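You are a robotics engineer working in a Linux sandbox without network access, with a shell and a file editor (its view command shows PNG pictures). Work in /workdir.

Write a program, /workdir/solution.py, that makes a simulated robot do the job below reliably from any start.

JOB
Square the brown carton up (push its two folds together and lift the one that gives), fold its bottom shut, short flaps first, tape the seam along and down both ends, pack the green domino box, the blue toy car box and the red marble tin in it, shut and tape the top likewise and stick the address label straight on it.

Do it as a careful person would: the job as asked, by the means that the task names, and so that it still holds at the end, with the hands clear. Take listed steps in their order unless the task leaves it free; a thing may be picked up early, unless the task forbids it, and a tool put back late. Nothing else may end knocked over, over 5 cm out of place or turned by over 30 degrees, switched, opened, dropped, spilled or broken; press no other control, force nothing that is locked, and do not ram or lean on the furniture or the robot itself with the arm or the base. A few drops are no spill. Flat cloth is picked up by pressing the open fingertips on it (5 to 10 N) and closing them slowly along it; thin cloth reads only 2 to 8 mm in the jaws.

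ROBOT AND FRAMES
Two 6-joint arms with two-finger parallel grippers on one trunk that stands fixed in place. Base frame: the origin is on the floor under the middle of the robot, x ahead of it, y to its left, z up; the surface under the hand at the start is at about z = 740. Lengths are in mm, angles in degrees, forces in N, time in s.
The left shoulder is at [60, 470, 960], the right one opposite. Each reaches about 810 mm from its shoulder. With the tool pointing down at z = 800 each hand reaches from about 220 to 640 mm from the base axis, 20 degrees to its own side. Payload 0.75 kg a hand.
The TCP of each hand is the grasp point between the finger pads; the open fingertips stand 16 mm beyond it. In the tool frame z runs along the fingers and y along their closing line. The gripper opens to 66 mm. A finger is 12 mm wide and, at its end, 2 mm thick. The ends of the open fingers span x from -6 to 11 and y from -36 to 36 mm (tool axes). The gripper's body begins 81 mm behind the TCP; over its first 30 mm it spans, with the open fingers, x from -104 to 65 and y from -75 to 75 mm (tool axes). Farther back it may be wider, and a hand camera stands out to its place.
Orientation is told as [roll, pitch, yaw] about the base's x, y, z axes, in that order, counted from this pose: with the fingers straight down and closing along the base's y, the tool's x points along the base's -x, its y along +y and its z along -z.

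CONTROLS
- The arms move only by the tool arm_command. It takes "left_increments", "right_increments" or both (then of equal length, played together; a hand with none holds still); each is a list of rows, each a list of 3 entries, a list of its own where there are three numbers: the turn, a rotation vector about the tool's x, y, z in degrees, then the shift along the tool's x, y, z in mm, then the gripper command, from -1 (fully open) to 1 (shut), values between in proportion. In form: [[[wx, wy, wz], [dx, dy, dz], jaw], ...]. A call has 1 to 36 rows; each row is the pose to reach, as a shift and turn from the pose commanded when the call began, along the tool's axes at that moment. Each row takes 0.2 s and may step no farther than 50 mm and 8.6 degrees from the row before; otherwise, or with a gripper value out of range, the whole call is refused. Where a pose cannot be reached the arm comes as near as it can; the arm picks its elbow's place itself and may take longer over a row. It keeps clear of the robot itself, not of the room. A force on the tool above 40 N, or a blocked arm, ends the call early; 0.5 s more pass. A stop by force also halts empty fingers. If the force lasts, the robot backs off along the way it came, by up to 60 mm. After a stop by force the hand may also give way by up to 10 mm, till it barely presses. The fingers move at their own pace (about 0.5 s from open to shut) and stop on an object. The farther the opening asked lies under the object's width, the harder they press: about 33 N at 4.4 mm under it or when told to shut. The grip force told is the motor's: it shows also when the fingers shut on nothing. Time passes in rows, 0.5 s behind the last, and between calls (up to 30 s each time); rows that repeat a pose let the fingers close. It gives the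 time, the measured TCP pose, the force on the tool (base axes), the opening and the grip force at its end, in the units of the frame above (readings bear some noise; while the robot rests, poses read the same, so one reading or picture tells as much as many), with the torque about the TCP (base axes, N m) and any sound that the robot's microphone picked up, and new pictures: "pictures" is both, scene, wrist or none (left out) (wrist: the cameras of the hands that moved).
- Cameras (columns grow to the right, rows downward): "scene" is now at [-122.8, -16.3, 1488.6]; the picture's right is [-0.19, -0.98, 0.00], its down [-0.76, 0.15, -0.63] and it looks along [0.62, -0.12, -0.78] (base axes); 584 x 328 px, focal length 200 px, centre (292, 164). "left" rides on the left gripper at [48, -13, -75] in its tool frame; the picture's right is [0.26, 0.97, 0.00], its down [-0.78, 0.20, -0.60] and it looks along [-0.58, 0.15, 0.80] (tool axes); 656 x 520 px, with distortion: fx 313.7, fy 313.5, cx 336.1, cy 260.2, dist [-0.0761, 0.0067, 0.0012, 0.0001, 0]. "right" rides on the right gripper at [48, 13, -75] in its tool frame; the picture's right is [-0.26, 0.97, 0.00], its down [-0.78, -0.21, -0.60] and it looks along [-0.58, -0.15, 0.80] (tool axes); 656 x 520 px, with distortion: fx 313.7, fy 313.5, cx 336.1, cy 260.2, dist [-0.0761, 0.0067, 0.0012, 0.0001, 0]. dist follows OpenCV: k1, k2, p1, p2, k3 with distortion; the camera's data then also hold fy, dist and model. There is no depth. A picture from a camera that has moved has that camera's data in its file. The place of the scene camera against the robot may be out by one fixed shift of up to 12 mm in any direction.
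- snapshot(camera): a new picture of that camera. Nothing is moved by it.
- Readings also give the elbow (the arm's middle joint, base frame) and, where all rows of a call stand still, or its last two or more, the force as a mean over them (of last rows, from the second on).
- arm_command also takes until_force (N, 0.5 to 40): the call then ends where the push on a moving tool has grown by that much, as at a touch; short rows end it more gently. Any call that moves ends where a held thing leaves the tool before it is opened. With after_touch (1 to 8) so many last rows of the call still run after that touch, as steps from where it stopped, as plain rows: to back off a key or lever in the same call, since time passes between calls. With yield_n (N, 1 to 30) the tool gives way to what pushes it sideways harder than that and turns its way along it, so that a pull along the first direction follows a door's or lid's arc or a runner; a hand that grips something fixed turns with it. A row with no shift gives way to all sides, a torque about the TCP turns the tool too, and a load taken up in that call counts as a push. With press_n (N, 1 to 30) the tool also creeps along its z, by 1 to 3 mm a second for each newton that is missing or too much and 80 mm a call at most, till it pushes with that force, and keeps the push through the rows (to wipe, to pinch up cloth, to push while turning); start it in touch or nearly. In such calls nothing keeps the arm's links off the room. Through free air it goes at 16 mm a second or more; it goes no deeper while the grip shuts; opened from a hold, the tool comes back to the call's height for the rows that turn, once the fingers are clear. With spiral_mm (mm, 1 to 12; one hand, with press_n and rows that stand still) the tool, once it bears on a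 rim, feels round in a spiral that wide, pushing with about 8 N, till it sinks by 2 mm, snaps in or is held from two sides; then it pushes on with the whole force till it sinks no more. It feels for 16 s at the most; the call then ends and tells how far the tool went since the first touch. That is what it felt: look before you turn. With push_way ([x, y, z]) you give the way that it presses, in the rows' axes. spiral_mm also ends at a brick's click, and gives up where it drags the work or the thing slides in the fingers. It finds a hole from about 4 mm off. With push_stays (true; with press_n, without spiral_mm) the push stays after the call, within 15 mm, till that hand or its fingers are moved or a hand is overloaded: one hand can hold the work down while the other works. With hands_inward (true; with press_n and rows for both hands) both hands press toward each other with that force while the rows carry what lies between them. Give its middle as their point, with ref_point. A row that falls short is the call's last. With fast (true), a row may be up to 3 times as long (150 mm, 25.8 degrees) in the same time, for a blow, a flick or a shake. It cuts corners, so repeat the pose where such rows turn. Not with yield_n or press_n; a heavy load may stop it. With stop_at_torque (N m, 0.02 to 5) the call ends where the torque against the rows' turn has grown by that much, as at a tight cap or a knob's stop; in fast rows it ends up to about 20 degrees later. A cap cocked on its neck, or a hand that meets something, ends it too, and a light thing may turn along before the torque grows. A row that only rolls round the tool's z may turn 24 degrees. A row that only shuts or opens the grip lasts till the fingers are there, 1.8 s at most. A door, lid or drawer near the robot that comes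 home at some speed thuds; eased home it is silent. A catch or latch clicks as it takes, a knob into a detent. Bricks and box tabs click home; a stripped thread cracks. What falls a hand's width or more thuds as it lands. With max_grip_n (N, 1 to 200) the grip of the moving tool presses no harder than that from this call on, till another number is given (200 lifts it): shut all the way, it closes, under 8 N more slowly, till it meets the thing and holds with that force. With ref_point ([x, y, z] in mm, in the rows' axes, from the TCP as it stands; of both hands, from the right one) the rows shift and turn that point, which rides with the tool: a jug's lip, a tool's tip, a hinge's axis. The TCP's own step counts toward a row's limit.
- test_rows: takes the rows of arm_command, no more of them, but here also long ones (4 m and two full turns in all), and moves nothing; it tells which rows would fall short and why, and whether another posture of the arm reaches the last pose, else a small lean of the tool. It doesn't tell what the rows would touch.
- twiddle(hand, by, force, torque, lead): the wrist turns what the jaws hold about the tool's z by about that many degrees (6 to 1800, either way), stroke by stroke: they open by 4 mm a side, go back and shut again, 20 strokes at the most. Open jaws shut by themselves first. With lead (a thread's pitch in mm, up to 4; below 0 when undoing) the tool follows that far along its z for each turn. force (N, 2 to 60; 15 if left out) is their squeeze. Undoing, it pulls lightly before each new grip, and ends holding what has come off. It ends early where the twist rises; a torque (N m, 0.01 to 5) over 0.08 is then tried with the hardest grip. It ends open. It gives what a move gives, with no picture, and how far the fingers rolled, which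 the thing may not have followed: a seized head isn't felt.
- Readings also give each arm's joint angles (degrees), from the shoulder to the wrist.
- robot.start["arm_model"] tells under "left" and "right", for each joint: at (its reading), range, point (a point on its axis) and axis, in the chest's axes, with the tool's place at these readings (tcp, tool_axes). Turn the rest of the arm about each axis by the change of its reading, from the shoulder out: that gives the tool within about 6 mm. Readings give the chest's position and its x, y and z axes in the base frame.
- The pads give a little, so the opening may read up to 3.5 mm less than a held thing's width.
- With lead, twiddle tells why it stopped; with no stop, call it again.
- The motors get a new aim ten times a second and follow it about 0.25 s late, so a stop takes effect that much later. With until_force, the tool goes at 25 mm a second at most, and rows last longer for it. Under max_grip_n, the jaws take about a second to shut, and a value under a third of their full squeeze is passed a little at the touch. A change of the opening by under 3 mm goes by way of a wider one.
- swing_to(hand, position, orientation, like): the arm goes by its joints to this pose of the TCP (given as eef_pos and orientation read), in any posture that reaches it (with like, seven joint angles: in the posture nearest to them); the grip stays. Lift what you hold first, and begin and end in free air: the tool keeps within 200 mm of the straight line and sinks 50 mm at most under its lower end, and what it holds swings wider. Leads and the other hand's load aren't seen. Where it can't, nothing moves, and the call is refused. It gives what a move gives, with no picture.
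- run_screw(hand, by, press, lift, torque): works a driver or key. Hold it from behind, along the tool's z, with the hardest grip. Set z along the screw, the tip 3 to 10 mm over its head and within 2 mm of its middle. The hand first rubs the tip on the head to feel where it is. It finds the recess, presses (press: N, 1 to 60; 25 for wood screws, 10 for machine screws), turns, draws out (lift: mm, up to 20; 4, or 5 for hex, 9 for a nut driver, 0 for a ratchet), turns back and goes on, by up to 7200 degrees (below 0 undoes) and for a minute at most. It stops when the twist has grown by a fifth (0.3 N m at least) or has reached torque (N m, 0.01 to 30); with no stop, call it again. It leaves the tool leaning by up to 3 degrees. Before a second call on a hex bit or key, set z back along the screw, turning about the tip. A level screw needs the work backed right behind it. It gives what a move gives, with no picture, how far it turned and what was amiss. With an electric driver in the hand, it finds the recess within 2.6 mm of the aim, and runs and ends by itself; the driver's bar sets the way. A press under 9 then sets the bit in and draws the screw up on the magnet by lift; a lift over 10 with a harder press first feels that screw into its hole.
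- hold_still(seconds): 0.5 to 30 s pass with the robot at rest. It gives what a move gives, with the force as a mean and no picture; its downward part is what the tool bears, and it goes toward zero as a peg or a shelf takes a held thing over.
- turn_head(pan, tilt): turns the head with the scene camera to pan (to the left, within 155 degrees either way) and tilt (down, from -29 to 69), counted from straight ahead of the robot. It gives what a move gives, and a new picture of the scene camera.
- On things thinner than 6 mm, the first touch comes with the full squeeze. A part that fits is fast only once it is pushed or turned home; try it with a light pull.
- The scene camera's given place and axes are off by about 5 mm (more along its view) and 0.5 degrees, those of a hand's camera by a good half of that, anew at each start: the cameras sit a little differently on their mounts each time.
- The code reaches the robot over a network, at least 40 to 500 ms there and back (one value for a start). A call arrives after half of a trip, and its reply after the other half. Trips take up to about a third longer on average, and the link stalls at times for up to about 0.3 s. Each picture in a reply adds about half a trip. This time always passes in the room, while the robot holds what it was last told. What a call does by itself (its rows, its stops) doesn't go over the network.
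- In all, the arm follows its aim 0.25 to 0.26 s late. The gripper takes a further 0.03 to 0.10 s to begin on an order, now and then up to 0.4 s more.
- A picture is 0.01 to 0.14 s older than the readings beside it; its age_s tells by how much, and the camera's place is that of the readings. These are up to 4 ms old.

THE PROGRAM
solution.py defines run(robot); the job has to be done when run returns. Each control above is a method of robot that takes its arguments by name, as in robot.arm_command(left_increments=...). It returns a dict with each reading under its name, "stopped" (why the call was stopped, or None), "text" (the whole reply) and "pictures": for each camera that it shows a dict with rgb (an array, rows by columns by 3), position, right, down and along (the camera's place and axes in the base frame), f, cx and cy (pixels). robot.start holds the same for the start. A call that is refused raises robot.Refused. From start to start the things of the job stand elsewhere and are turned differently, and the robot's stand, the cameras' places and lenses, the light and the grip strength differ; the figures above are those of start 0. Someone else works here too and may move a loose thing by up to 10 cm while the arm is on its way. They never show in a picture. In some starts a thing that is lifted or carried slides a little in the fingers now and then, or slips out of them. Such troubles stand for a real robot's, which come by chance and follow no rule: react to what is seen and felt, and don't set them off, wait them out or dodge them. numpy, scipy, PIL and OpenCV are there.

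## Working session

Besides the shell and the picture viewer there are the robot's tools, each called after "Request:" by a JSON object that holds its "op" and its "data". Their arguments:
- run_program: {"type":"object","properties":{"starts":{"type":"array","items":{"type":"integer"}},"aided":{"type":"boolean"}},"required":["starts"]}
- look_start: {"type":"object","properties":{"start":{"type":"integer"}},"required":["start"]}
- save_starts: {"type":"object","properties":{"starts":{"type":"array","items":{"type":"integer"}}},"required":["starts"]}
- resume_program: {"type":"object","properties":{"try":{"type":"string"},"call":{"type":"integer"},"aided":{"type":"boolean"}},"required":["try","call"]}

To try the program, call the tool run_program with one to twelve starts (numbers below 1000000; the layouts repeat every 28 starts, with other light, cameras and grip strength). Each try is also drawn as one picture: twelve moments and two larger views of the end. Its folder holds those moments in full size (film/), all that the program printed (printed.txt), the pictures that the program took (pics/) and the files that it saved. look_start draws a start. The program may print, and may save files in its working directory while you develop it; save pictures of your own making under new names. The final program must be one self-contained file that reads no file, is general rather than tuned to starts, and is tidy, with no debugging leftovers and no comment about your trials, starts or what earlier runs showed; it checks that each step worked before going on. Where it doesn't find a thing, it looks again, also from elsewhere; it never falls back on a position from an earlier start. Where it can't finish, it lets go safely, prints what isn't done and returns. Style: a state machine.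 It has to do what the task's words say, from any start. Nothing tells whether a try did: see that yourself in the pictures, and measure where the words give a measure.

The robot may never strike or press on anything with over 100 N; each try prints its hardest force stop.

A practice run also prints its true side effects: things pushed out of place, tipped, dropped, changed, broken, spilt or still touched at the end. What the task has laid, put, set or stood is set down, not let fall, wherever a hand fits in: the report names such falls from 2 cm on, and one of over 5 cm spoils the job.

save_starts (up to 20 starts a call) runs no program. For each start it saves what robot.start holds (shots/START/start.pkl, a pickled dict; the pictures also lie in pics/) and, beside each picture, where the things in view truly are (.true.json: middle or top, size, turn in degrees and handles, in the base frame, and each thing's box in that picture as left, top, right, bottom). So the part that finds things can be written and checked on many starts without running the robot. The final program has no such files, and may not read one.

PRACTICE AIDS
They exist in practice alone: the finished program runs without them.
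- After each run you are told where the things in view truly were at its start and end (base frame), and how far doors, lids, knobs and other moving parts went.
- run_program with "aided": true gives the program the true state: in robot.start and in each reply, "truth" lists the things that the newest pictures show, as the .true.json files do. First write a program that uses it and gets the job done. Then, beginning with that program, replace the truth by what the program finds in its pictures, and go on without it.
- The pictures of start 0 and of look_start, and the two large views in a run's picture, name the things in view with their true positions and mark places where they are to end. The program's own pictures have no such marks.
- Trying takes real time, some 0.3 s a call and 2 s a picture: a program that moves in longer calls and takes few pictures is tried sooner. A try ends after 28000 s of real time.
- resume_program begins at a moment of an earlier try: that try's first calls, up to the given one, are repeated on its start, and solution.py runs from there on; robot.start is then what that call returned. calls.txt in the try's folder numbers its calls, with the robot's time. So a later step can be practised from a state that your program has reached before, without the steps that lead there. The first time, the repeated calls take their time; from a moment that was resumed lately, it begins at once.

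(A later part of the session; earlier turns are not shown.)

View /workdir/view/a.png

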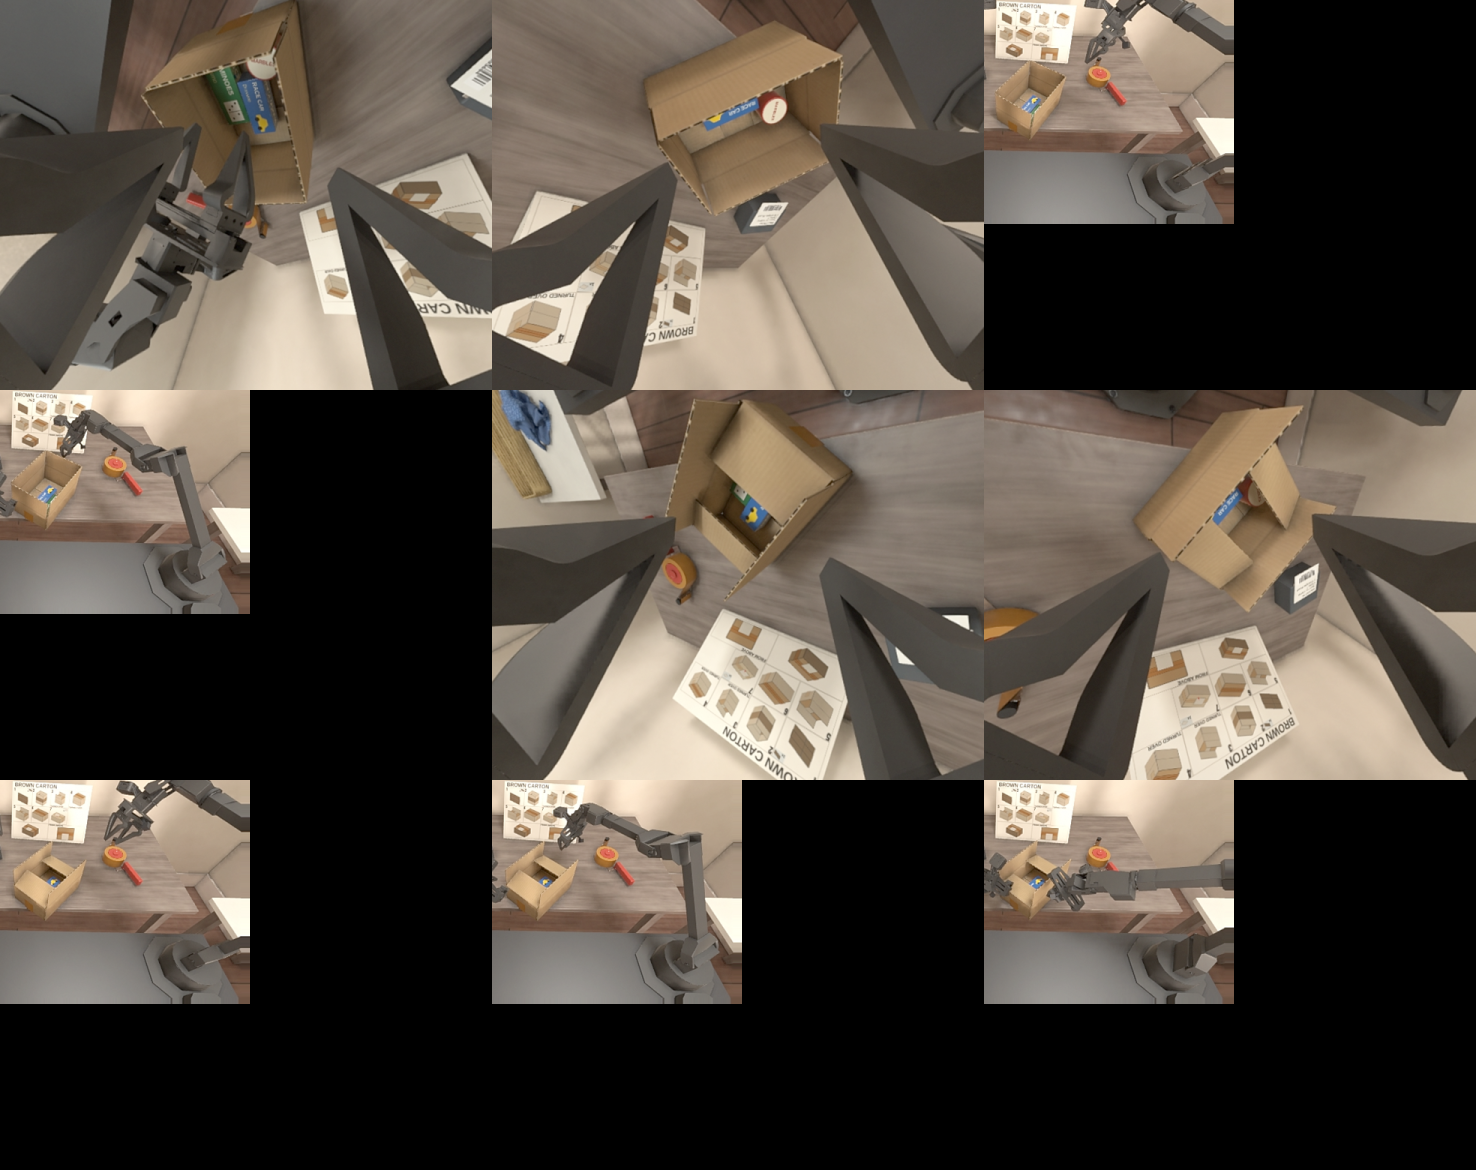

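```bash
cd /workdir && wc -l src/*.py && cat src/c_rig.py
```

```text
  213 src/a_geo.py
  108 src/b_route.py
  277 src/c_rig.py
  100 src/d_cam.py
  151 src/e_calib.py
  193 src/f_things.py
  196 src/g_bench.py
  531 src/h_job.py
   27 src/y_run.py
 1796 total

# ---------------------------------------------------------------- moving the arms

OPEN, SHUT = -1.0, 1.0
Row = namedtuple("Row", "aim q play jaw push")


def jaw_for(gap):
    return float(np.clip(1 - gap / 33.0, OPEN, SHUT))


class Arm:
    """One arm. All poses and joint angles are true ones, that is readings plus offsets."""

    SOFTNESS = V(0.33, 0.21, 0.2, 0.72, 0.3, 2.0)    # degrees that each joint gives per N m
    MASSES = V(0.92, 0.87, 0.3)                      # kg, as if at elbow, wrist and TCP

    def __init__(self, side):
        self.side = side
        self.offsets = np.zeros(6)      # true joint angles less the motors' readings
        self.mount = None               # the hand camera in the tool frame
        self.table_colour = None        # as that camera sees it
        self.q_read = None
        self.aim = None                 # pose last commanded, as the motors count
        self.unsure = True              # whether that pose is in doubt, as at first and after a stop
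        self.q_goal = None              # joint angles last asked for
        self.play = np.zeros(6)         # the way each joint last moved, -1 to 1
        self.trim = np.zeros(6)         # lag that the friction model leaves over
        self.push = np.zeros(3)         # force that the tool is to exert
        self.jaw = OPEN
        self.force = np.zeros(3)
        self.gap = 66.0
        self.held = None                # the thing in the fingers
        self.hold = None                # its pose in the tool frame

    def read(self, reply):
        self.q_read = np.delete(V(*reply[self.side + "_joint angles"]), 2)
        self.as_read = Pose(reply[self.side + "_eef_pos"], from_rpy(reply[self.side + "_orientation"]))
        self.force = V(*reply[self.side + "_ft_force"])
        self.gap = reply[self.side + "_finger_gap"]

    @property
    def q(self):
        return self.q_read + self.offsets

    @property
    def pose(self):
        return forward(self.side, self.q)

    @property
    def goal(self):
        return forward(self.side, self.q_goal)

    @property
    def tips(self):
        return self.pose.at(0, 0, 16)

    @property
    def load(self):
        """Points on what the hand holds, in the tool frame."""
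        return self.hold.at(self.held.bulk) if self.held else np.zeros((0, 3))

    def command_for(self, q, play, push=(0, 0, 0)):
        """The pose to command so that weight, friction and the push leave the joints at q."""
        arms = levers(self.side, q)
        load = -9.81 * arms[:, :, 2] @ self.MASSES
        sag = V(0, 0.31, -0.16, 0, 0.05, 0) + V(0, 0.165, 0.13, 0.86, 0.26, 0) * load
        friction = V(0.18, 0.52, 0.43, 0.15, 0.26, 0.2) + V(0, 0.098, 0, 0.25, 0.07, 0) * np.abs(load)
        give = self.SOFTNESS * (arms[:, 2] @ push)
        return forward(self.side, q - self.offsets - sag + friction * play - self.trim + give, Pose(SHOULDER[self.side]))

    def solve(self, pose, near=None):
        q = nearest_posture(self.side, pose, self.q_goal if near is None else near)
        if q is None or slack(q) < 0:
            raise Trouble("the %s hand cannot reach %s" % (self.side, np.round(pose.p)))
        return q


class Rig:
    """Both arms, and the calls that move them."""

    ROW, ROWS = (49.0, 8.4), 36

    def __init__(self, robot):
        self.robot = robot
        self.left, self.right = self.arms = Arm("left"), Arm("right")
        self.things = []                # what stands on the table
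        self.fences = []                # further parts to keep out of
        self.head = ORIGIN              # correction to the told pose of the scene camera
        self.table_colour = None        # as that camera sees it
        self.sounds = []                # all that the microphone has picked up
        self.take(robot.start)
        for arm in self.arms:
            arm.aim, arm.q_goal = arm.as_read, arm.q
            arm.mount = arm.as_read.inv() @ mount_of(robot.start["pictures"][arm.side])

    def take(self, reply):
        for line in re.findall(r"^heard: (.*)", reply.get("text", ""), re.MULTILINE):
            self.sounds += line.split(", ")
        for arm in self.arms:
            if arm.side + "_eef_pos" in reply:
                arm.read(reply)
                if arm.held:
                    arm.held.pose = arm.pose @ arm.hold
        return reply

    def call(self, name, **arguments):
        return self.take(getattr(self.robot, name)(**arguments))

    def swing(self, arm, q, push=(0, 0, 0)):
        """Go by the joints through free air. This also makes the commanded pose known exactly."""
        arm.play = np.clip(np.trunc((q - arm.q) / 0.3), -1, 1)
        arm.trim = np.zeros(6)
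        aim = arm.command_for(q, arm.play, push)
        self.call("swing_to", hand=arm.side, position=aim.p.tolist(), orientation=to_rpy(aim.R).tolist(),
                  like=np.insert(q - arm.offsets, 2, 0).tolist())
        arm.aim, arm.q_goal, arm.unsure = aim, np.array(q), False

    def run(self, joints, jaws=None, push=None, rest=False, **options):
        """Play lists of joint angles, one list for each moving arm, in step. Trouble if that is stopped.

        jaws gives lists of gripper commands likewise, push the forces to build up on the way.
        With rest the command ends in the middle of the friction, where the joints do not creep.
        """
        count = max(len(qs) for qs in joints.values())
        plan = {}
        for arm, qs in joints.items():
            grips, force = (jaws or {}).get(arm, [arm.jaw]), (push or {}).get(arm, arm.push)
            plan[arm] = [(qs[min(i, len(qs) - 1)], grips[min(i, len(grips) - 1)],
                          arm.push + (force - arm.push) * min(i + 1, count) / count, i < count + 2)
                         for i in range(count + 3 * rest)]
        done, slips = 0, 0
        while done < count + 3 * rest:
            rows, reached = self.rows_for({arm: steps[done:] for arm, steps in plan.items()})
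            stop = self.send(rows, options)
            if not stop:
                done += reached[-1]
                continue
            # Fingers that only brush past card count as holding it, so this stop can be idle.
            slips += 1
            if "left the tool" not in stop or slips > 8 or any(arm.held and arm.gap < arm.held.width / 2 for arm in joints):
                raise Trouble(stop.splitlines()[0])
            for arm in joints:
                self.swing(arm, arm.q, plan[arm][min(done + reached[-1], count) - 1][2])
            row = re.search(r"row (\d+)", stop)
            done += ([0] + reached)[min(int(row.group(1)) - 1, len(reached))] if row else 0

    def rows_for(self, plan):
        """Rows for one call, and for each row how many steps of the plan are done after it."""
        last = {arm: Row(arm.aim, arm.q_goal, arm.play, arm.jaw, arm.push) for arm in plan}
        rows, reached = {arm: [] for arm in plan}, []
        for i, steps in enumerate(zip(*plan.values())):
            new, parts = {}, 1
            for arm, (q, jaw, force, moving) in zip(plan, steps):
                play = np.clip(last[arm].play + (q - last[arm].q) / 0.15, -1, 1) * moving
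                arm.trim = arm.trim * np.exp(-np.abs(q - last[arm].q) / 4)
                new[arm] = Row(arm.command_for(q, play, force), q, play, jaw, force)
                parts = max(parts, *np.ceil(np.divide(last[arm].aim.gap(new[arm].aim), self.ROW)).astype(int))
            if len(reached) + parts > self.ROWS and reached:
                break
            for arm in plan:
                rows[arm] += [new[arm]._replace(aim=last[arm].aim.blend(new[arm].aim, t))
                              for t in np.arange(1, parts + 1) / parts]
            reached += [i] * (parts - 1) + [i + 1]
            last = new
        return rows, reached

    def send(self, rows, options):
        """One call of arm_command. Gives the reason if it was stopped."""
        arguments = dict(options, pictures="none")
        for arm, arm_rows in rows.items():
            steps = [(arm.aim.inv() @ row.aim, row.jaw) for row in arm_rows]
            arguments[arm.side + "_increments"] = [[turn_of(s.R).tolist(), s.p.tolist(), float(jaw)] for s, jaw in steps]
        reply = self.call("arm_command", **arguments)
        for arm, arm_rows in rows.items():
            if reply["stopped"]:
                row = min(arm_rows, key=lambda r: sum(r.aim.gap(arm.as_read)))
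                arm.aim, arm.q_goal, arm.jaw, arm.push, arm.unsure = arm.as_read, arm.q, row.jaw, np.zeros(3), True
            else:
                arm.aim, arm.q_goal, arm.play, arm.jaw, arm.push = arm_rows[-1]
        return reply["stopped"]

    def move(self, paths, step=25.0, spin=6.0, hold=0, **options):
        """Move tools along straight lines. paths maps arms to their poses, or is a list of such maps."""
        if isinstance(paths, list):
            paths = {arm: [stage[arm] for stage in paths] for arm in paths[0]}
        paths = {arm: p if isinstance(p, list) else [p] for arm, p in paths.items()}
        now = {arm: arm.goal for arm in paths}
        joints = {arm: [] for arm in paths}
        for i in range(max(len(p) for p in paths.values())):
            ahead = {arm: p[min(i, len(p) - 1)] for arm, p in paths.items()}
            parts = max(1, *(int(np.ceil(max(np.divide(now[arm].gap(ahead[arm]), (step, spin))) - 1e-6)) for arm in paths))
            for arm in paths:
                for t in np.arange(1, parts + 1) / parts:
                    joints[arm].append(arm.solve(now[arm].blend(ahead[arm], t), joints[arm][-1] if joints[arm] else None))
            now = ahead
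        self.run({arm: qs + qs[-1:] * hold for arm, qs in joints.items()}, **options)

    def glide(self, arm, stops, step=42.0, spin=7.5, **options):
        """Move by the joints, evenly, through a list of joint angles."""
        joints, q = [], arm.q_goal
        for stop in stops:
            probe = [forward(arm.side, q + t * (stop - q)) for t in np.linspace(0, 1, 9)]
            parts = max(max(np.divide(a.gap(b), (step, spin))) for a, b in zip(probe, probe[1:])) * 8
            parts = int(np.ceil(max(parts, np.abs(stop - q).max() / 10, 1)))
            joints += [q + t * (stop - q) for t in np.arange(1, parts + 1) / parts]
            q = stop
        self.run({arm: joints}, **options)

    def other(self, arm):
        return self.left if arm is self.right else self.right

    def standing(self, *but):
        """The things with a known place that are in no hand."""
        return [t for t in self.things if t.pose and t not in but + (self.left.held, self.right.held)]

    def surroundings(self, *but):
        return FURNITURE + self.fences + [part for thing in self.standing(*but) for part in thing.room_taken()]

    def obstacles(self, arm):
        return Solids(self.surroundings() + room_taken(self.other(arm)))

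    def posture_for(self, arm, poses):
        """Joint angles for the first pose, such that the others can follow without a wrist flip."""
        best = None
        for first in postures(arm.side, poses[0]):
            qs = [first]
            for a, b in zip(poses, poses[1:]):
                for t in (0.25, 0.5, 0.75, 1):
                    qs.append(None if qs[-1] is None else nearest_posture(arm.side, a.blend(b, t), qs[-1]))
            if qs[-1] is not None and min(map(slack, qs)) >= 0:
                cost = joint_length(first, arm.q_goal) + 8 * max(12 - min(map(slack, qs)), 0) + 40 * (first[4] < 0)
                if best is None or cost < best[0]:
                    best = cost, first
        if best is None:
            raise Trouble("the %s hand cannot reach %s" % (arm.side, np.round(poses[0].p)))
        return best[1]

    def travel(self, arm, *poses, jaw=None):
        """Go round all obstacles to the first pose, or to joint angles. The other poses are the ones to follow."""
        target = self.posture_for(arm, poses) if isinstance(poses[0], Pose) else poses[0]
        jaw = arm.jaw if jaw is None else jaw
        arm.gap = max(arm.gap, 33 * (1 - jaw))
        self.glide(arm, find_route(arm, target, self.obstacles(arm)), jaws={arm: [jaw]}, rest=not arm.unsure)
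        if arm.unsure:
            self.swing(arm, target, arm.push)

    def settle(self, *arms, within=2.5, tries=2):
        """Correct what is left between the goal and the reading. For free air only."""
        for _ in range(tries):
            off = [a for a in arms if a.pose.gap(a.goal)[0] > within or a.pose.gap(a.goal)[1] > 0.4 * within]
            if not off:
                return
            for arm in off:
                error = arm.q - arm.q_goal
                error[np.abs(error) < V(0.06, 0.06, 0.08, 0.15, 0.15, 0.25)] = 0
                reverse = error * arm.play > 0
                error[reverse & (np.abs(error) < 0.25)] = 0
                arm.play = np.where(error != 0, -np.sign(error), arm.play)
                arm.trim = np.clip(np.where(reverse & (error != 0), -0.1 * np.sign(error), arm.trim + error), -2, 2)
            self.run({arm: [arm.q_goal] for arm in off}, rest=True)

    def grip(self, jaws, rows=3, **options):
        self.run({arm: [arm.q_goal] * rows for arm in jaws}, {arm: [jaw] for arm, jaw in jaws.items()}, **options)

    def press(self, forces, rows=3):
        self.run({arm: [arm.q_goal] * rows for arm in forces}, push=forces)

    def picture(self, arm=None):
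        """A new picture of an arm's camera, or of the scene camera, with its true place."""
        name = arm.side if arm else "scene"
        data = self.call("snapshot", camera=name)["pictures"][name]
        hands = []
        for each in self.arms:
            fingers, limbs, body = arm_parts(each.side, each.q, each.gap)
            hands += fingers + limbs + [body] * (each is not arm)
        return Camera(data, arm.pose @ arm.mount if arm else self.head @ mount_of(data), hands, (arm or self).table_colour)
```

```bash
cd /workdir && sed -n 1,420p src/h_job.py
```

```text
# ---------------------------------------------------------------- the job

ALL_LOOSE_THINGS = lattice((0, 1000), (-800, 800), (0, 825))

# How a thing goes into the carton: the hand's lean and its grip along the thing, the thing's place along the
# carton, and its sideways tilt on entering and on landing. The tilt keeps the wide gripper between the flaps.
# All goes to the near end, so that the far flap can be folded right in.
Packing = namedtuple("Packing", "thing arm lean grip along entering landing")


class Job(Bench):
    """The state machine. Each state acts, checks what came of it, and gives the next state."""

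    def __init__(self, robot):
        super().__init__(robot)
        self.carton = Thing("carton", lying_carton, ["brown"], angles=[2])
        self.gun = Thing("tape gun", tape_gun, ["red", "orange"], width=22,
                         unseen=np.vstack([drum(*ROLLER[:2], 13, 0, 58), lattice((-10,), (-40, 0), (5, 53))]))
        self.label = Thing("label", label, ["white"], yaws=range(-130, -45, 10),
                           unseen=lattice((-60, 60), (-27, 92), (0, 75)))
        dominoes = Thing("domino box", partial(cuboid, 140, 50, 36), ["green"], ["white"], width=49)
        car = Thing("toy car box", partial(cuboid, 110, 45, 40), ["blue"], ["white", "yellow"], width=44)
        marbles = Thing("marble tin", tin, ["red", "white"], width=55)
        self.things = [self.carton, self.gun, dominoes, car, self.label, marbles]
        self.to_pack = [Packing(dominoes, self.left, 15, 18, -30, -27, -27),
                        Packing(car, self.left, 20, 15, -11, 15, 3),
                        Packing(marbles, self.right, -22, 0, -82, 22, 22)]
        self.carton.yaws = self.label.yaws
        self.doubts = [20]                  # how far the carton's angles may be from what is expected
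        self.crease = BOTTOM_UP
        self.folding_place = None           # where both hands reach the carton's ends from above
        self.work_place = None              # where they reach its long walls, and inside
        self.failed = None                  # the state to take up again after recovering
        self.attempt = 0                    # how often the present step has been tried before

    # ------------------------------------------------------------ getting to know the cell

    def calibrate(self):
        self.fences = [ALL_LOOSE_THINGS, instruction_card(NEAREST_EDGE)]
        self.park()
        views = [View(self.picture(), None, None)]
        for arm in self.arms:
            for q in CALIBRATION_VIEWS:
                self.travel(arm, q)
                views.append(View(self.picture(arm), arm, arm.q))
            self.park(arm)
        shared = adjust_bundle(self, views)
        for owner, arm in ((self, None), (self.left, self.left), (self.right, self.right)):
            cameras = [view.camera for view in views if view.arm is arm]
            owner.table_colour = table_colour(cameras)
            for camera in cameras:
                camera.table_colour = owner.table_colour
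        level(self, [view.camera for view in views[1:]])
        if np.sum(shared[1:] < 15) > 4:
            raise Trouble("the cameras share too little to be calibrated")
        return "survey"

    def survey(self):
        scene = self.picture()
        for thing in self.things:
            self.find(thing, scene)
        edge = table_edge(scene)
        self.fences = [instruction_card(edge)]
        ahead = np.clip(edge + 100, 385, 425)
        self.folding_place, self.work_place = place(ahead, -60, -90), place(ahead, -55, -35)
        self.look_at_carton()
        return "square"

    def expect(self, pose, *angles):
        self.carton.pose, self.carton.angles = pose, V(*angles)

    def look_at_carton(self):
        """Measure the carton's pose and angles from both sides."""
        for offset in (V(-80, 230, 330), V(-30, 180, 380), V(-140, 260, 300)):
            cameras = [self.view(arm, self.carton.middle, offset * V(1, SIDE[arm.side], 1)) for arm in self.free_arms]
            if self.confirm(self.carton, cameras + [self.picture()], on_table(25, 12, *self.doubts), coarsest=32):
                return
            self.carton.yaws = self.carton.pose.yaw + np.arange(-80, 81, 10)
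            self.find(self.carton)
        raise Trouble("the carton is not as expected")

    def approach(self, stages, jaw):
        """Bring hands to the first of the stages that they are to pass, and see that the carton has stayed put."""
        for arm in stages[0]:
            self.travel(arm, *(stage[arm] for stage in stages), jaw=jaw)
        self.settle(*stages[0])
        self.check_carton()

    def check_carton(self):
        if self.has_moved(self.carton, self.picture(), 16):
            raise Trouble("the carton has been moved")

    # ------------------------------------------------------------ squaring the carton

    def behind_fold(self, tube, angle, away=0, across=0):
        """The left hand against the fold that stays on the table, leaning clear of the rising wall."""
        lean, rise = np.interp(angle, (30, 60, 88), (14, 26, 50)), np.interp(angle, (25, 50), (-3, 6))
        tips = (-LENGTH / 2 - 6 * cosd(lean) - away, across, 11 * sind(lean) + rise)
        return within_reach("left", hand(tube, tips, slant(lean, 1, 0), (-1, 0, 0)))

    def on_fold(self, tube, angle, away=0, across=0):
        """The open right hand at the fold that rises: the outer finger behind it, the inner one over the top wall."""
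        lean = np.interp(angle, (90, 105, 135), (18, 8, 2))
        overlap = min(np.interp(angle, (0, 45, 80), (13, 16, 20)), 66 * sind(lean))
        top = 2 * CARD + WIDTH * sind(angle) + 1
        overlap = min(overlap, top - 1)
        under = overlap * sind(min(lean, 90 - angle)) / cosd(min(lean, 90 - angle))
        outer = V(LENGTH / 2 + WIDTH * cosd(angle) + CARD * sind(angle) - under + away, across, top - overlap)
        return hand(tube, outer + 33 * V(-cosd(lean), 0, sind(lean)), slant(lean, -1, 0), (0, -1, 0))

    def square(self):
        """Push the two folds together, lift the one that gives, and bend it on so far that it springs back to square."""
        start = self.carton.angles[0] * (self.carton.angles[0] > 6)
        if start > 83:
            return "stand_up"
        left, right, first, along = self.left, self.right, self.carton.pose, self.carton.pose.R[:, 0]
        holds = {left: self.behind_fold, right: self.on_fold}

        def slid(share, angle):
            """The tube slides along as it opens, so that the left hand has room to lean."""
            return first.shifted(share * WIDTH * (cosd(start) - cosd(min(angle, 88))), 0, 0)

        spots = {arm: self.roomiest((0, 15, -15, 30, -30), lambda across: [{arm: holds[arm](first, start, 8, across)}],
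                                    self.carton, enough=0) for arm in self.arms}
        slide = self.roomiest((0.75, 0.6, 0.45, 0.3, 0.15),
                              lambda share: [{left: self.behind_fold(slid(share, 88), 88, 0, spots[left])}], self.carton)
        tube = partial(slid, slide * (start < 60))

        def hands(angle, away=0, rise=0):
            return {arm: holds[arm](tube(angle), angle, away, spots[arm]) + rise * UP for arm in self.arms}

        def squeeze(angle):
            force = np.interp(angle, (9, 18, 25, 32, 40, 55, 70, 80), (29, 22, 16, 12, 9, 6, 4, 3))
            return {left: force * along, right: -force * along}

        def lift(*angles):
            for angle in [a for a in angles if a > start]:
                self.move([hands(a) for a in np.linspace(self.carton.angles[0], angle, 3)[1:]], step=7, spin=4, push=squeeze(angle))
                self.expect(tube(angle), angle)
            if not self.confirm(self.carton, [self.picture()], on_table(15, 8, 15)) or self.carton.angles[0] < angles[-1] - 14:
                raise Trouble("the fold does not rise")

        def bend(first, last, push):
            self.move({right: [hands(a)[right] for a in np.linspace(first, last, 7)[1:]]}, step=9, push={right: push})

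        for arm in self.arms:
            self.travel(arm, *(stage[arm] for stage in (hands(start, 8, 70), hands(start), hands(88))), jaw=SHUT if arm is left else OPEN)
        self.move(hands(start, 8, 22))
        self.settle(left, right, within=1.5)
        self.check_carton()
        self.move([hands(start, 8), hands(start)], step=5)
        self.press(squeeze(start), rows=8)
        if start < 25:
            lift(9, 18, 25, 32)
        lift(40, 55, 70, 88)
        self.press({left: NO_PUSH, right: -2 * along - 12 * UP})
        self.move({left: [left.goal.shifted(0, 0, -20), left.goal.shifted(0, 0, -110) + 40 * UP]}, step=12)
        self.park(left)
        most = 137 + 3 * self.attempt
        for back in (92, 86):
            bend(90, 110, -along - 8 * UP)
            bend(110, most, -5 * UP)
            bend(most, back, -3 * UP)
        self.move({right: [hands(86, 6, 15)[right], hands(86, 30, 70)[right]]}, step=10, push={right: NO_PUSH})
        self.expect(tube(88), 86)
        self.look_at_carton()
        if self.carton.angles[0] <= 83:
            raise Trouble("the carton does not stay square")
        return "stand_up"

    # ------------------------------------------------------------ turning the carton between both hands

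    def carry(self, hands, way):
        """Squeeze the carton between the hands, take it along a way of frames and tilts, and let go."""
        left, right = self.arms
        stages = [hands(*stop) for stop in way]

        def beside(stop, away, rise):
            return {arm: within_reach(arm.side, pose + rise * UP) for arm, pose in hands(*stop, away).items()}

        def squeeze(stage):
            inward = 8 * unit(stage[right].p - stage[left].p)
            return {left: inward, right: -inward}

        self.approach([beside(way[0], 28, 20)] + stages, jaw_for(42))
        self.move([beside(way[0], 12, 0), stages[0]], step=6)
        self.press(squeeze(stages[0]))
        if norm(right.pose.p - left.pose.p) < norm(stages[0][right].p - stages[0][left].p) - 12:
            raise Trouble("the carton is not between the hands")
        self.move(stages[1], step=7, spin=4)
        self.move(stages[2:-1], spin=5, push=squeeze(stages[-1]))
        self.move(stages[-1], step=5)
        self.press({left: NO_PUSH, right: NO_PUSH})
        self.move([beside(way[-1], 14, 8), beside(way[-1], 34, 60)], step=10)

    def stand_up(self):
        """Tip the tube onto its top end, so that the bottom flaps point up."""
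        def hands(frame, tilt, away=0):
            return {arm: hand(frame, (end * (END + away + 6 * sind(tilt)), 0, 0), slant(90 - tilt, -end, 0), (0, 0, -1))
                    for arm, end in zip(self.arms, (-1, 1))}

        lying = self.carton.pose.shifted(0, -18, 88)
        standing = self.folding_place @ Pose((0, 0, 152), Rx(-90))
        tilt = self.roomiest((30, 38, 22, 14), lambda t: [hands(lying, t, 28), hands(lying, t)], self.carton)
        turning = [((lying + 110 * UP).blend(standing + 46 * UP, t), 0) for t in np.linspace(0.2, 1, 5)]
        self.carry(hands, [(lying, tilt), (lying + 80 * UP, 0)] + turning + [(standing + 15 * UP, 0), (standing, 0)])
        self.carton.shape, self.doubts = partial(standing_carton, BOTTOM_UP), [5, 15, 15, 15, 15]
        self.expect(self.folding_place, 0, 0, 0, 0, 0)
        self.look_at_carton()
        return "fold_bottom_ends"

    def turn_over(self):
        """Roll the carton over between the hands, onto its taped bottom."""
        def hands(frame, tilt, away=0):
            return {arm: hand(frame @ Pose((0, 0, 0), Ry(twist)), (0, side * (FLANK + away + 6 * sind(abs(tilt))), 0),
                              slant(90 - tilt, 0, -side), UP) for arm, side, twist in zip(self.arms, (1, -1), (-15, 15))}

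        start, end = self.carton.pose + 116 * UP, self.work_place @ Pose((0, 0, 73), Ry(180))
        rolling = [(Pose(self.work_place.p + 222 * UP, Rz(-22) @ Ry(-angle)), 0) for angle in range(0, 181, 15)]
        self.carry(hands, [(start, 40), (start + 30 * UP, 34)] + rolling + [(end + 15 * UP, -42), (end - 3 * UP, -42)])
        self.crease, self.carton.shape, self.doubts = UPRIGHT, partial(standing_carton, UPRIGHT), [2, 15, 15, 15, 15]
        self.expect(self.work_place, -self.carton.angles[0], 0, 0, 0, 0)
        self.look_at_carton()
        return "pack"

    # ------------------------------------------------------------ folding the flaps

    def over_end(self, frame, along, rise):
        """An open hand over an end of the carton, its fingers one behind the other along it."""
        return hand(frame, (along, 20, self.crease - 4 + rise), slant(15, 0, 1), (0, -1, 0))

    def behind_short_flap(self, end, angle, away=0):
        """The inner finger behind a short flap, so that the outer one stays outside the wall."""
        out = np.interp(angle, (0, 24, 90), (18, 4, 2)) + away
        along = END + 31.5 - 50 * sind(angle) + out * cosd(angle)
        return self.over_end(self.carton.pose, end * along, 50 * cosd(angle) + 2 * sind(angle))

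    def pinch_ends(self, ends, goal=None):
        """Pinch short flaps against their walls: from there they spring back to level. Shift the carton by them."""
        def hands(frame, along, rise):
            return {arm: self.over_end(frame, end * along, rise) for arm, end in ends.items()}

        start = self.carton.pose
        self.move(hands(start, END - 6, -30), jaws={arm: [jaw_for(14)] for arm in ends}, step=4, hold=2)
        if goal:
            self.move([hands(start.blend(goal, t), END - 6, -30) for t in np.linspace(0, 1, 13)[1:]])
            self.carton.pose = goal
        self.move(hands(self.carton.pose, END - 12, -30), jaws={arm: [jaw_for(40)] for arm in ends}, hold=1)
        self.move([{arm: within_reach(arm.side, pose) for arm, pose in hands(self.carton.pose, along, rise).items()}
                   for along, rise in ((END - 12, 30), (END + 35, 70))], step=10)

    def behind_long_flap(self, arm, along, angle, away=0):
        side, (lean, half, x) = SIDE[arm.side], (28, 8, (0, -1, 0)) if arm is self.left else (35, 2, (-1, 0, 0))
        flap = self.carton.pose @ Pose((along, side * (FLANK - CARD / 2), self.crease), Rx(side * angle))
        tips = flap.at(0, side * (CARD / 2 + away + half * max(cosd(angle + lean), 0)), np.interp(angle, (45, 90), (56, 50)))
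        return within_reach(arm.side, hand(self.carton.pose, self.carton.pose.local(tips), slant(lean, 0, -side), x))

    def fold_long(self, arms, along, start=0.0):
        """Fold long flaps down with shut fingers, and keep them pressed."""
        arcs = [{arm: self.behind_long_flap(arm, along, angle) for arm in arms} for angle in np.linspace(start, 92, 11)]
        self.approach([{arm: self.behind_long_flap(arm, along, start, 25 + start / 2) for arm in arms}] + arcs, SHUT)
        self.move(arcs, step=10)
        self.press({arm: -14 * UP for arm in arms})
        for arm in arms:
            self.carton.angles[4 if arm is self.left else 3] = 90
        if max(self.carton.pose.local(arm.tips)[2] for arm in arms) > self.crease + 16:
            raise Trouble("a long flap does not go down")

    def release_long(self, arms, along):
        arcs = [{arm: self.behind_long_flap(arm, along, angle, away) for arm in arms}
                for angle, away in ((85, 4), (60, 4), (35, 6), (30, 50))]
        self.move(arcs[0], push={arm: NO_PUSH for arm in arms})
        self.move(arcs[1:], step=12)

    def fold_bottom_ends(self):
        ends = {self.left: -1, self.right: 1}
        arcs = [{arm: self.behind_short_flap(end, angle) for arm, end in ends.items()} for angle in range(0, 127, 9)]
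        self.approach([{arm: self.behind_short_flap(end, 0, 20) for arm, end in ends.items()}] + arcs, OPEN)
        self.move(arcs, step=10)
        self.pinch_ends(ends, self.work_place)
        self.expect(self.work_place, 0, 40, 40, 0, 0)
        self.look_at_carton()
        if min(self.carton.angles[1:3]) < 30:
            raise Trouble("a short flap stands up again")
        self.carton.angles[1:3], self.doubts = 95, [3, 0, 0, 20, 20]
        return "fold_bottom_sides"

    def fold_bottom_sides(self):
        """Fold both long flaps at once, so that the light carton is not pushed away."""
        self.fold_long(self.arms, -30)
        self.release_long(self.arms, -30)
        self.check_folded()
        return "hold_shut"

    def check_folded(self):
        self.carton.angles[1:], self.doubts = (90, 90, 44, 44), [2, 0, 0, 20, 20]
        self.look_at_carton()
        if min(self.carton.angles[3:]) < 28:
            raise Trouble("a long flap stands up again")

    def fold_top(self):
        """The left hand holds the near flap down and steadies the carton, till a long flap lies over the short ones."""
        left, right = self.arms

        def near(angle, away=0):
            flap = Pose((CARD / 2 - END, 65, self.crease - 4), Ry(angle))
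            tips = flap.at(-CARD / 2 - away - 9 * abs(cosd(angle + 52)), 0, np.interp(angle, (30, 90), (52, 44)))
            return hand(self.carton.pose, tips, slant(52, 1, 0), (-1, 0, 0))

        arcs = [{left: near(min(angle, 104)), right: self.behind_short_flap(1, angle)} for angle in range(0, 127, 9)]
        self.approach([{left: near(0, 22), right: self.behind_short_flap(1, 0, 20)}] + arcs, OPEN)
        self.move(arcs[:11], step=10)
        self.move(arcs[11:], step=10, push={left: -5 * UP})
        self.pinch_ends({right: 1})
        self.grip({left: jaw_for(48)})
        self.carton.angles[1:3] = 95
        self.fold_long([right], -60)
        self.grip({left: OPEN})
        self.move({left: left.goal.shifted(0, 0, -85)}, step=12, push={left: NO_PUSH})
        self.fold_long([left], -60)
        self.release_long(self.arms, -60)
        self.check_folded()
        return "hold_shut"

    # ------------------------------------------------------------ taping

    def hold_shut(self):
        """The right hand presses its long flap flat, and the left one takes both over, astride the seam."""
        left, right = self.arms

        def astride(across, rise, lean):
            return hand(self.carton.pose, (-65, across, self.crease + rise), slant(lean, 1, 0), (-1, 0, 0))

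        self.locate(self.gun, right)
        self.fold_long([right], 30, min(self.carton.angles[3], 45))
        self.travel(left, astride(16, 100, 25), astride(0, 0, 34), jaw=OPEN)
        self.settle(left)
        self.move({left: [astride(16, 45, 30), astride(0, 4, 34)]}, step=8, push={left: -8 * UP})
        self.press({left: -22 * UP}, rows=4)
        self.move({right: right.goal.shifted(0, 0, -70)}, step=12, push={right: NO_PUSH})
        self.carton.angles[1:] = 90
        from_above = self.view(right, self.carton.pose.at(30, 0, self.crease), 220 * UP)
        if not self.confirm(self.carton, [from_above], on_table(12, 6, 2, 0, 0, 0, 0)):
            raise Trouble("the carton's top is not clear to see")
        if self.carton.pose.local(left.tips)[2] > self.crease + 16:
            raise Trouble("the flaps are not held down")
        return "fetch_gun"

    def fetch_gun(self):
        self.pick_up(self.right, self.gun, [hand(ORIGIN, (-28, -17, 7), slant(36, 1, 0), (1, 0, 0))], 44, GUN_WEIGHT)
        return "tape"

    def tape(self):
        """Roll tape up the far wall, along the seam and down the near wall, and cut it by pitching the gun."""
        left, right, carton = self.left, self.right, self.carton.pose
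        top, wall = self.crease + CARD / 2, END + ROLLER_RADIUS
        foot = top - TAPE_TAIL

        def tool(along, height, pitch):
            skew = Rz(-self.carton.angles[0] * (abs(along) > END))
            return carton @ Pose((along, 0, height), skew @ Ry(pitch) @ Rx(90)) @ Pose(-ROLLER) @ right.hold.inv()

        def roll(along, height, pitch, push_along, push_up, **options):
            """Take the roller there while it pushes. Gives where it has got to."""
            push = carton.R @ V(push_along, 0, push_up + GUN_WEIGHT)
            brace = carton.R @ V(-0.7 * push_along * (abs(along) > END), 0, left.push[2])
            self.move({right: tool(along, height, pitch), left: left.goal}, push={right: push, left: brace}, **{"step": 6, "spin": 4, **options})
            return carton.local(self.gun.pose.at(ROLLER))[::2]

        steep = self.roomiest((135, 130, 125, 120), lambda pitch: [{right: tool(wall + 20, foot, pitch)}, {right: tool(wall, top + 25, pitch)}],
                              self.carton, enough=10)
        self.travel(right, tool(wall + 20, foot + 15, steep), tool(wall, top, 120), tool(0, top, 90),
                    tool(-wall, top, 38), tool(-wall, foot, 28))
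        self.check_hold(right)
        for force in (9, 12, 15):
            roll(wall + 14, foot, steep, 0, 0, step=20)
            self.settle(right, within=1.5)
            self.sounds.clear()
            roll(wall, foot, steep, 0, 0)
            far, _ = roll(wall, foot, steep, -force, 0, hold=2)
            started = "rip" in self.sounds
            roll(far, top - 5, steep, -force, 3)
            if started and "snap" not in self.sounds:
                break
            roll(wall + 14, top - 5, steep, 0, 0)
        else:
            raise Trouble("the tape does not take")
        for extra in (2, 7, 12, 17):
            if roll(far - 3, top + ROLLER_RADIUS + extra, steep, -6, 3)[1] > top + ROLLER_RADIUS - 4:
                break
        roll(END - 14, top + ROLLER_RADIUS + 1, 120, -3, -7)
        _, height = roll(80, top + ROLLER_RADIUS, 100, -3, -10)
        roll(28, height, 95, -3, -10)
        self.hold_aside()
        roll(-50, height, 85, -3, -10)
        roll(10 - END, height, 60, -3, -10)
        for extra in (2, 7, 12, 17):
            if roll(-wall - extra, height - 3, 38, -3, -8)[0] < 4 - wall:
                break
        roll(-wall - 1, top - 14, 26, 5, -3)
        near, _ = roll(-wall, top - 24, 28, 9, 0)
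        roll(near, foot + 2, 32, 9, 0, hold=1)
        roll(near, foot, 40, 7, 0, spin=3)
        roll(near, foot - 4, 58, 7, 0, spin=2)
        roll(-wall - 24, foot, 55, 0, 0)
        self.move({right: tool(-wall - 34, top + 60, 55)})
        self.press({left: NO_PUSH}, rows=2)
        self.move({left: left.goal.shifted(0, 0, -80)})
        self.put_back(right)
        return "check_tape"

    def hold_aside(self):
        """Move the left hand out of the gun's way, and let it hold the carton from beside the tape."""
        left = self.left
        beside = hand(self.carton.pose, (-30, 69, self.crease + 4), slant(42, cosd(50), -sind(50)), (-cosd(50), sind(50), 0))
        self.press({left: NO_PUSH}, rows=2)
        self.move({left: left.goal + 25 * UP}, jaws={left: [SHUT]})
        self.move({left: [beside + 23 * UP, beside]})
        self.press({left: -22 * UP})
```

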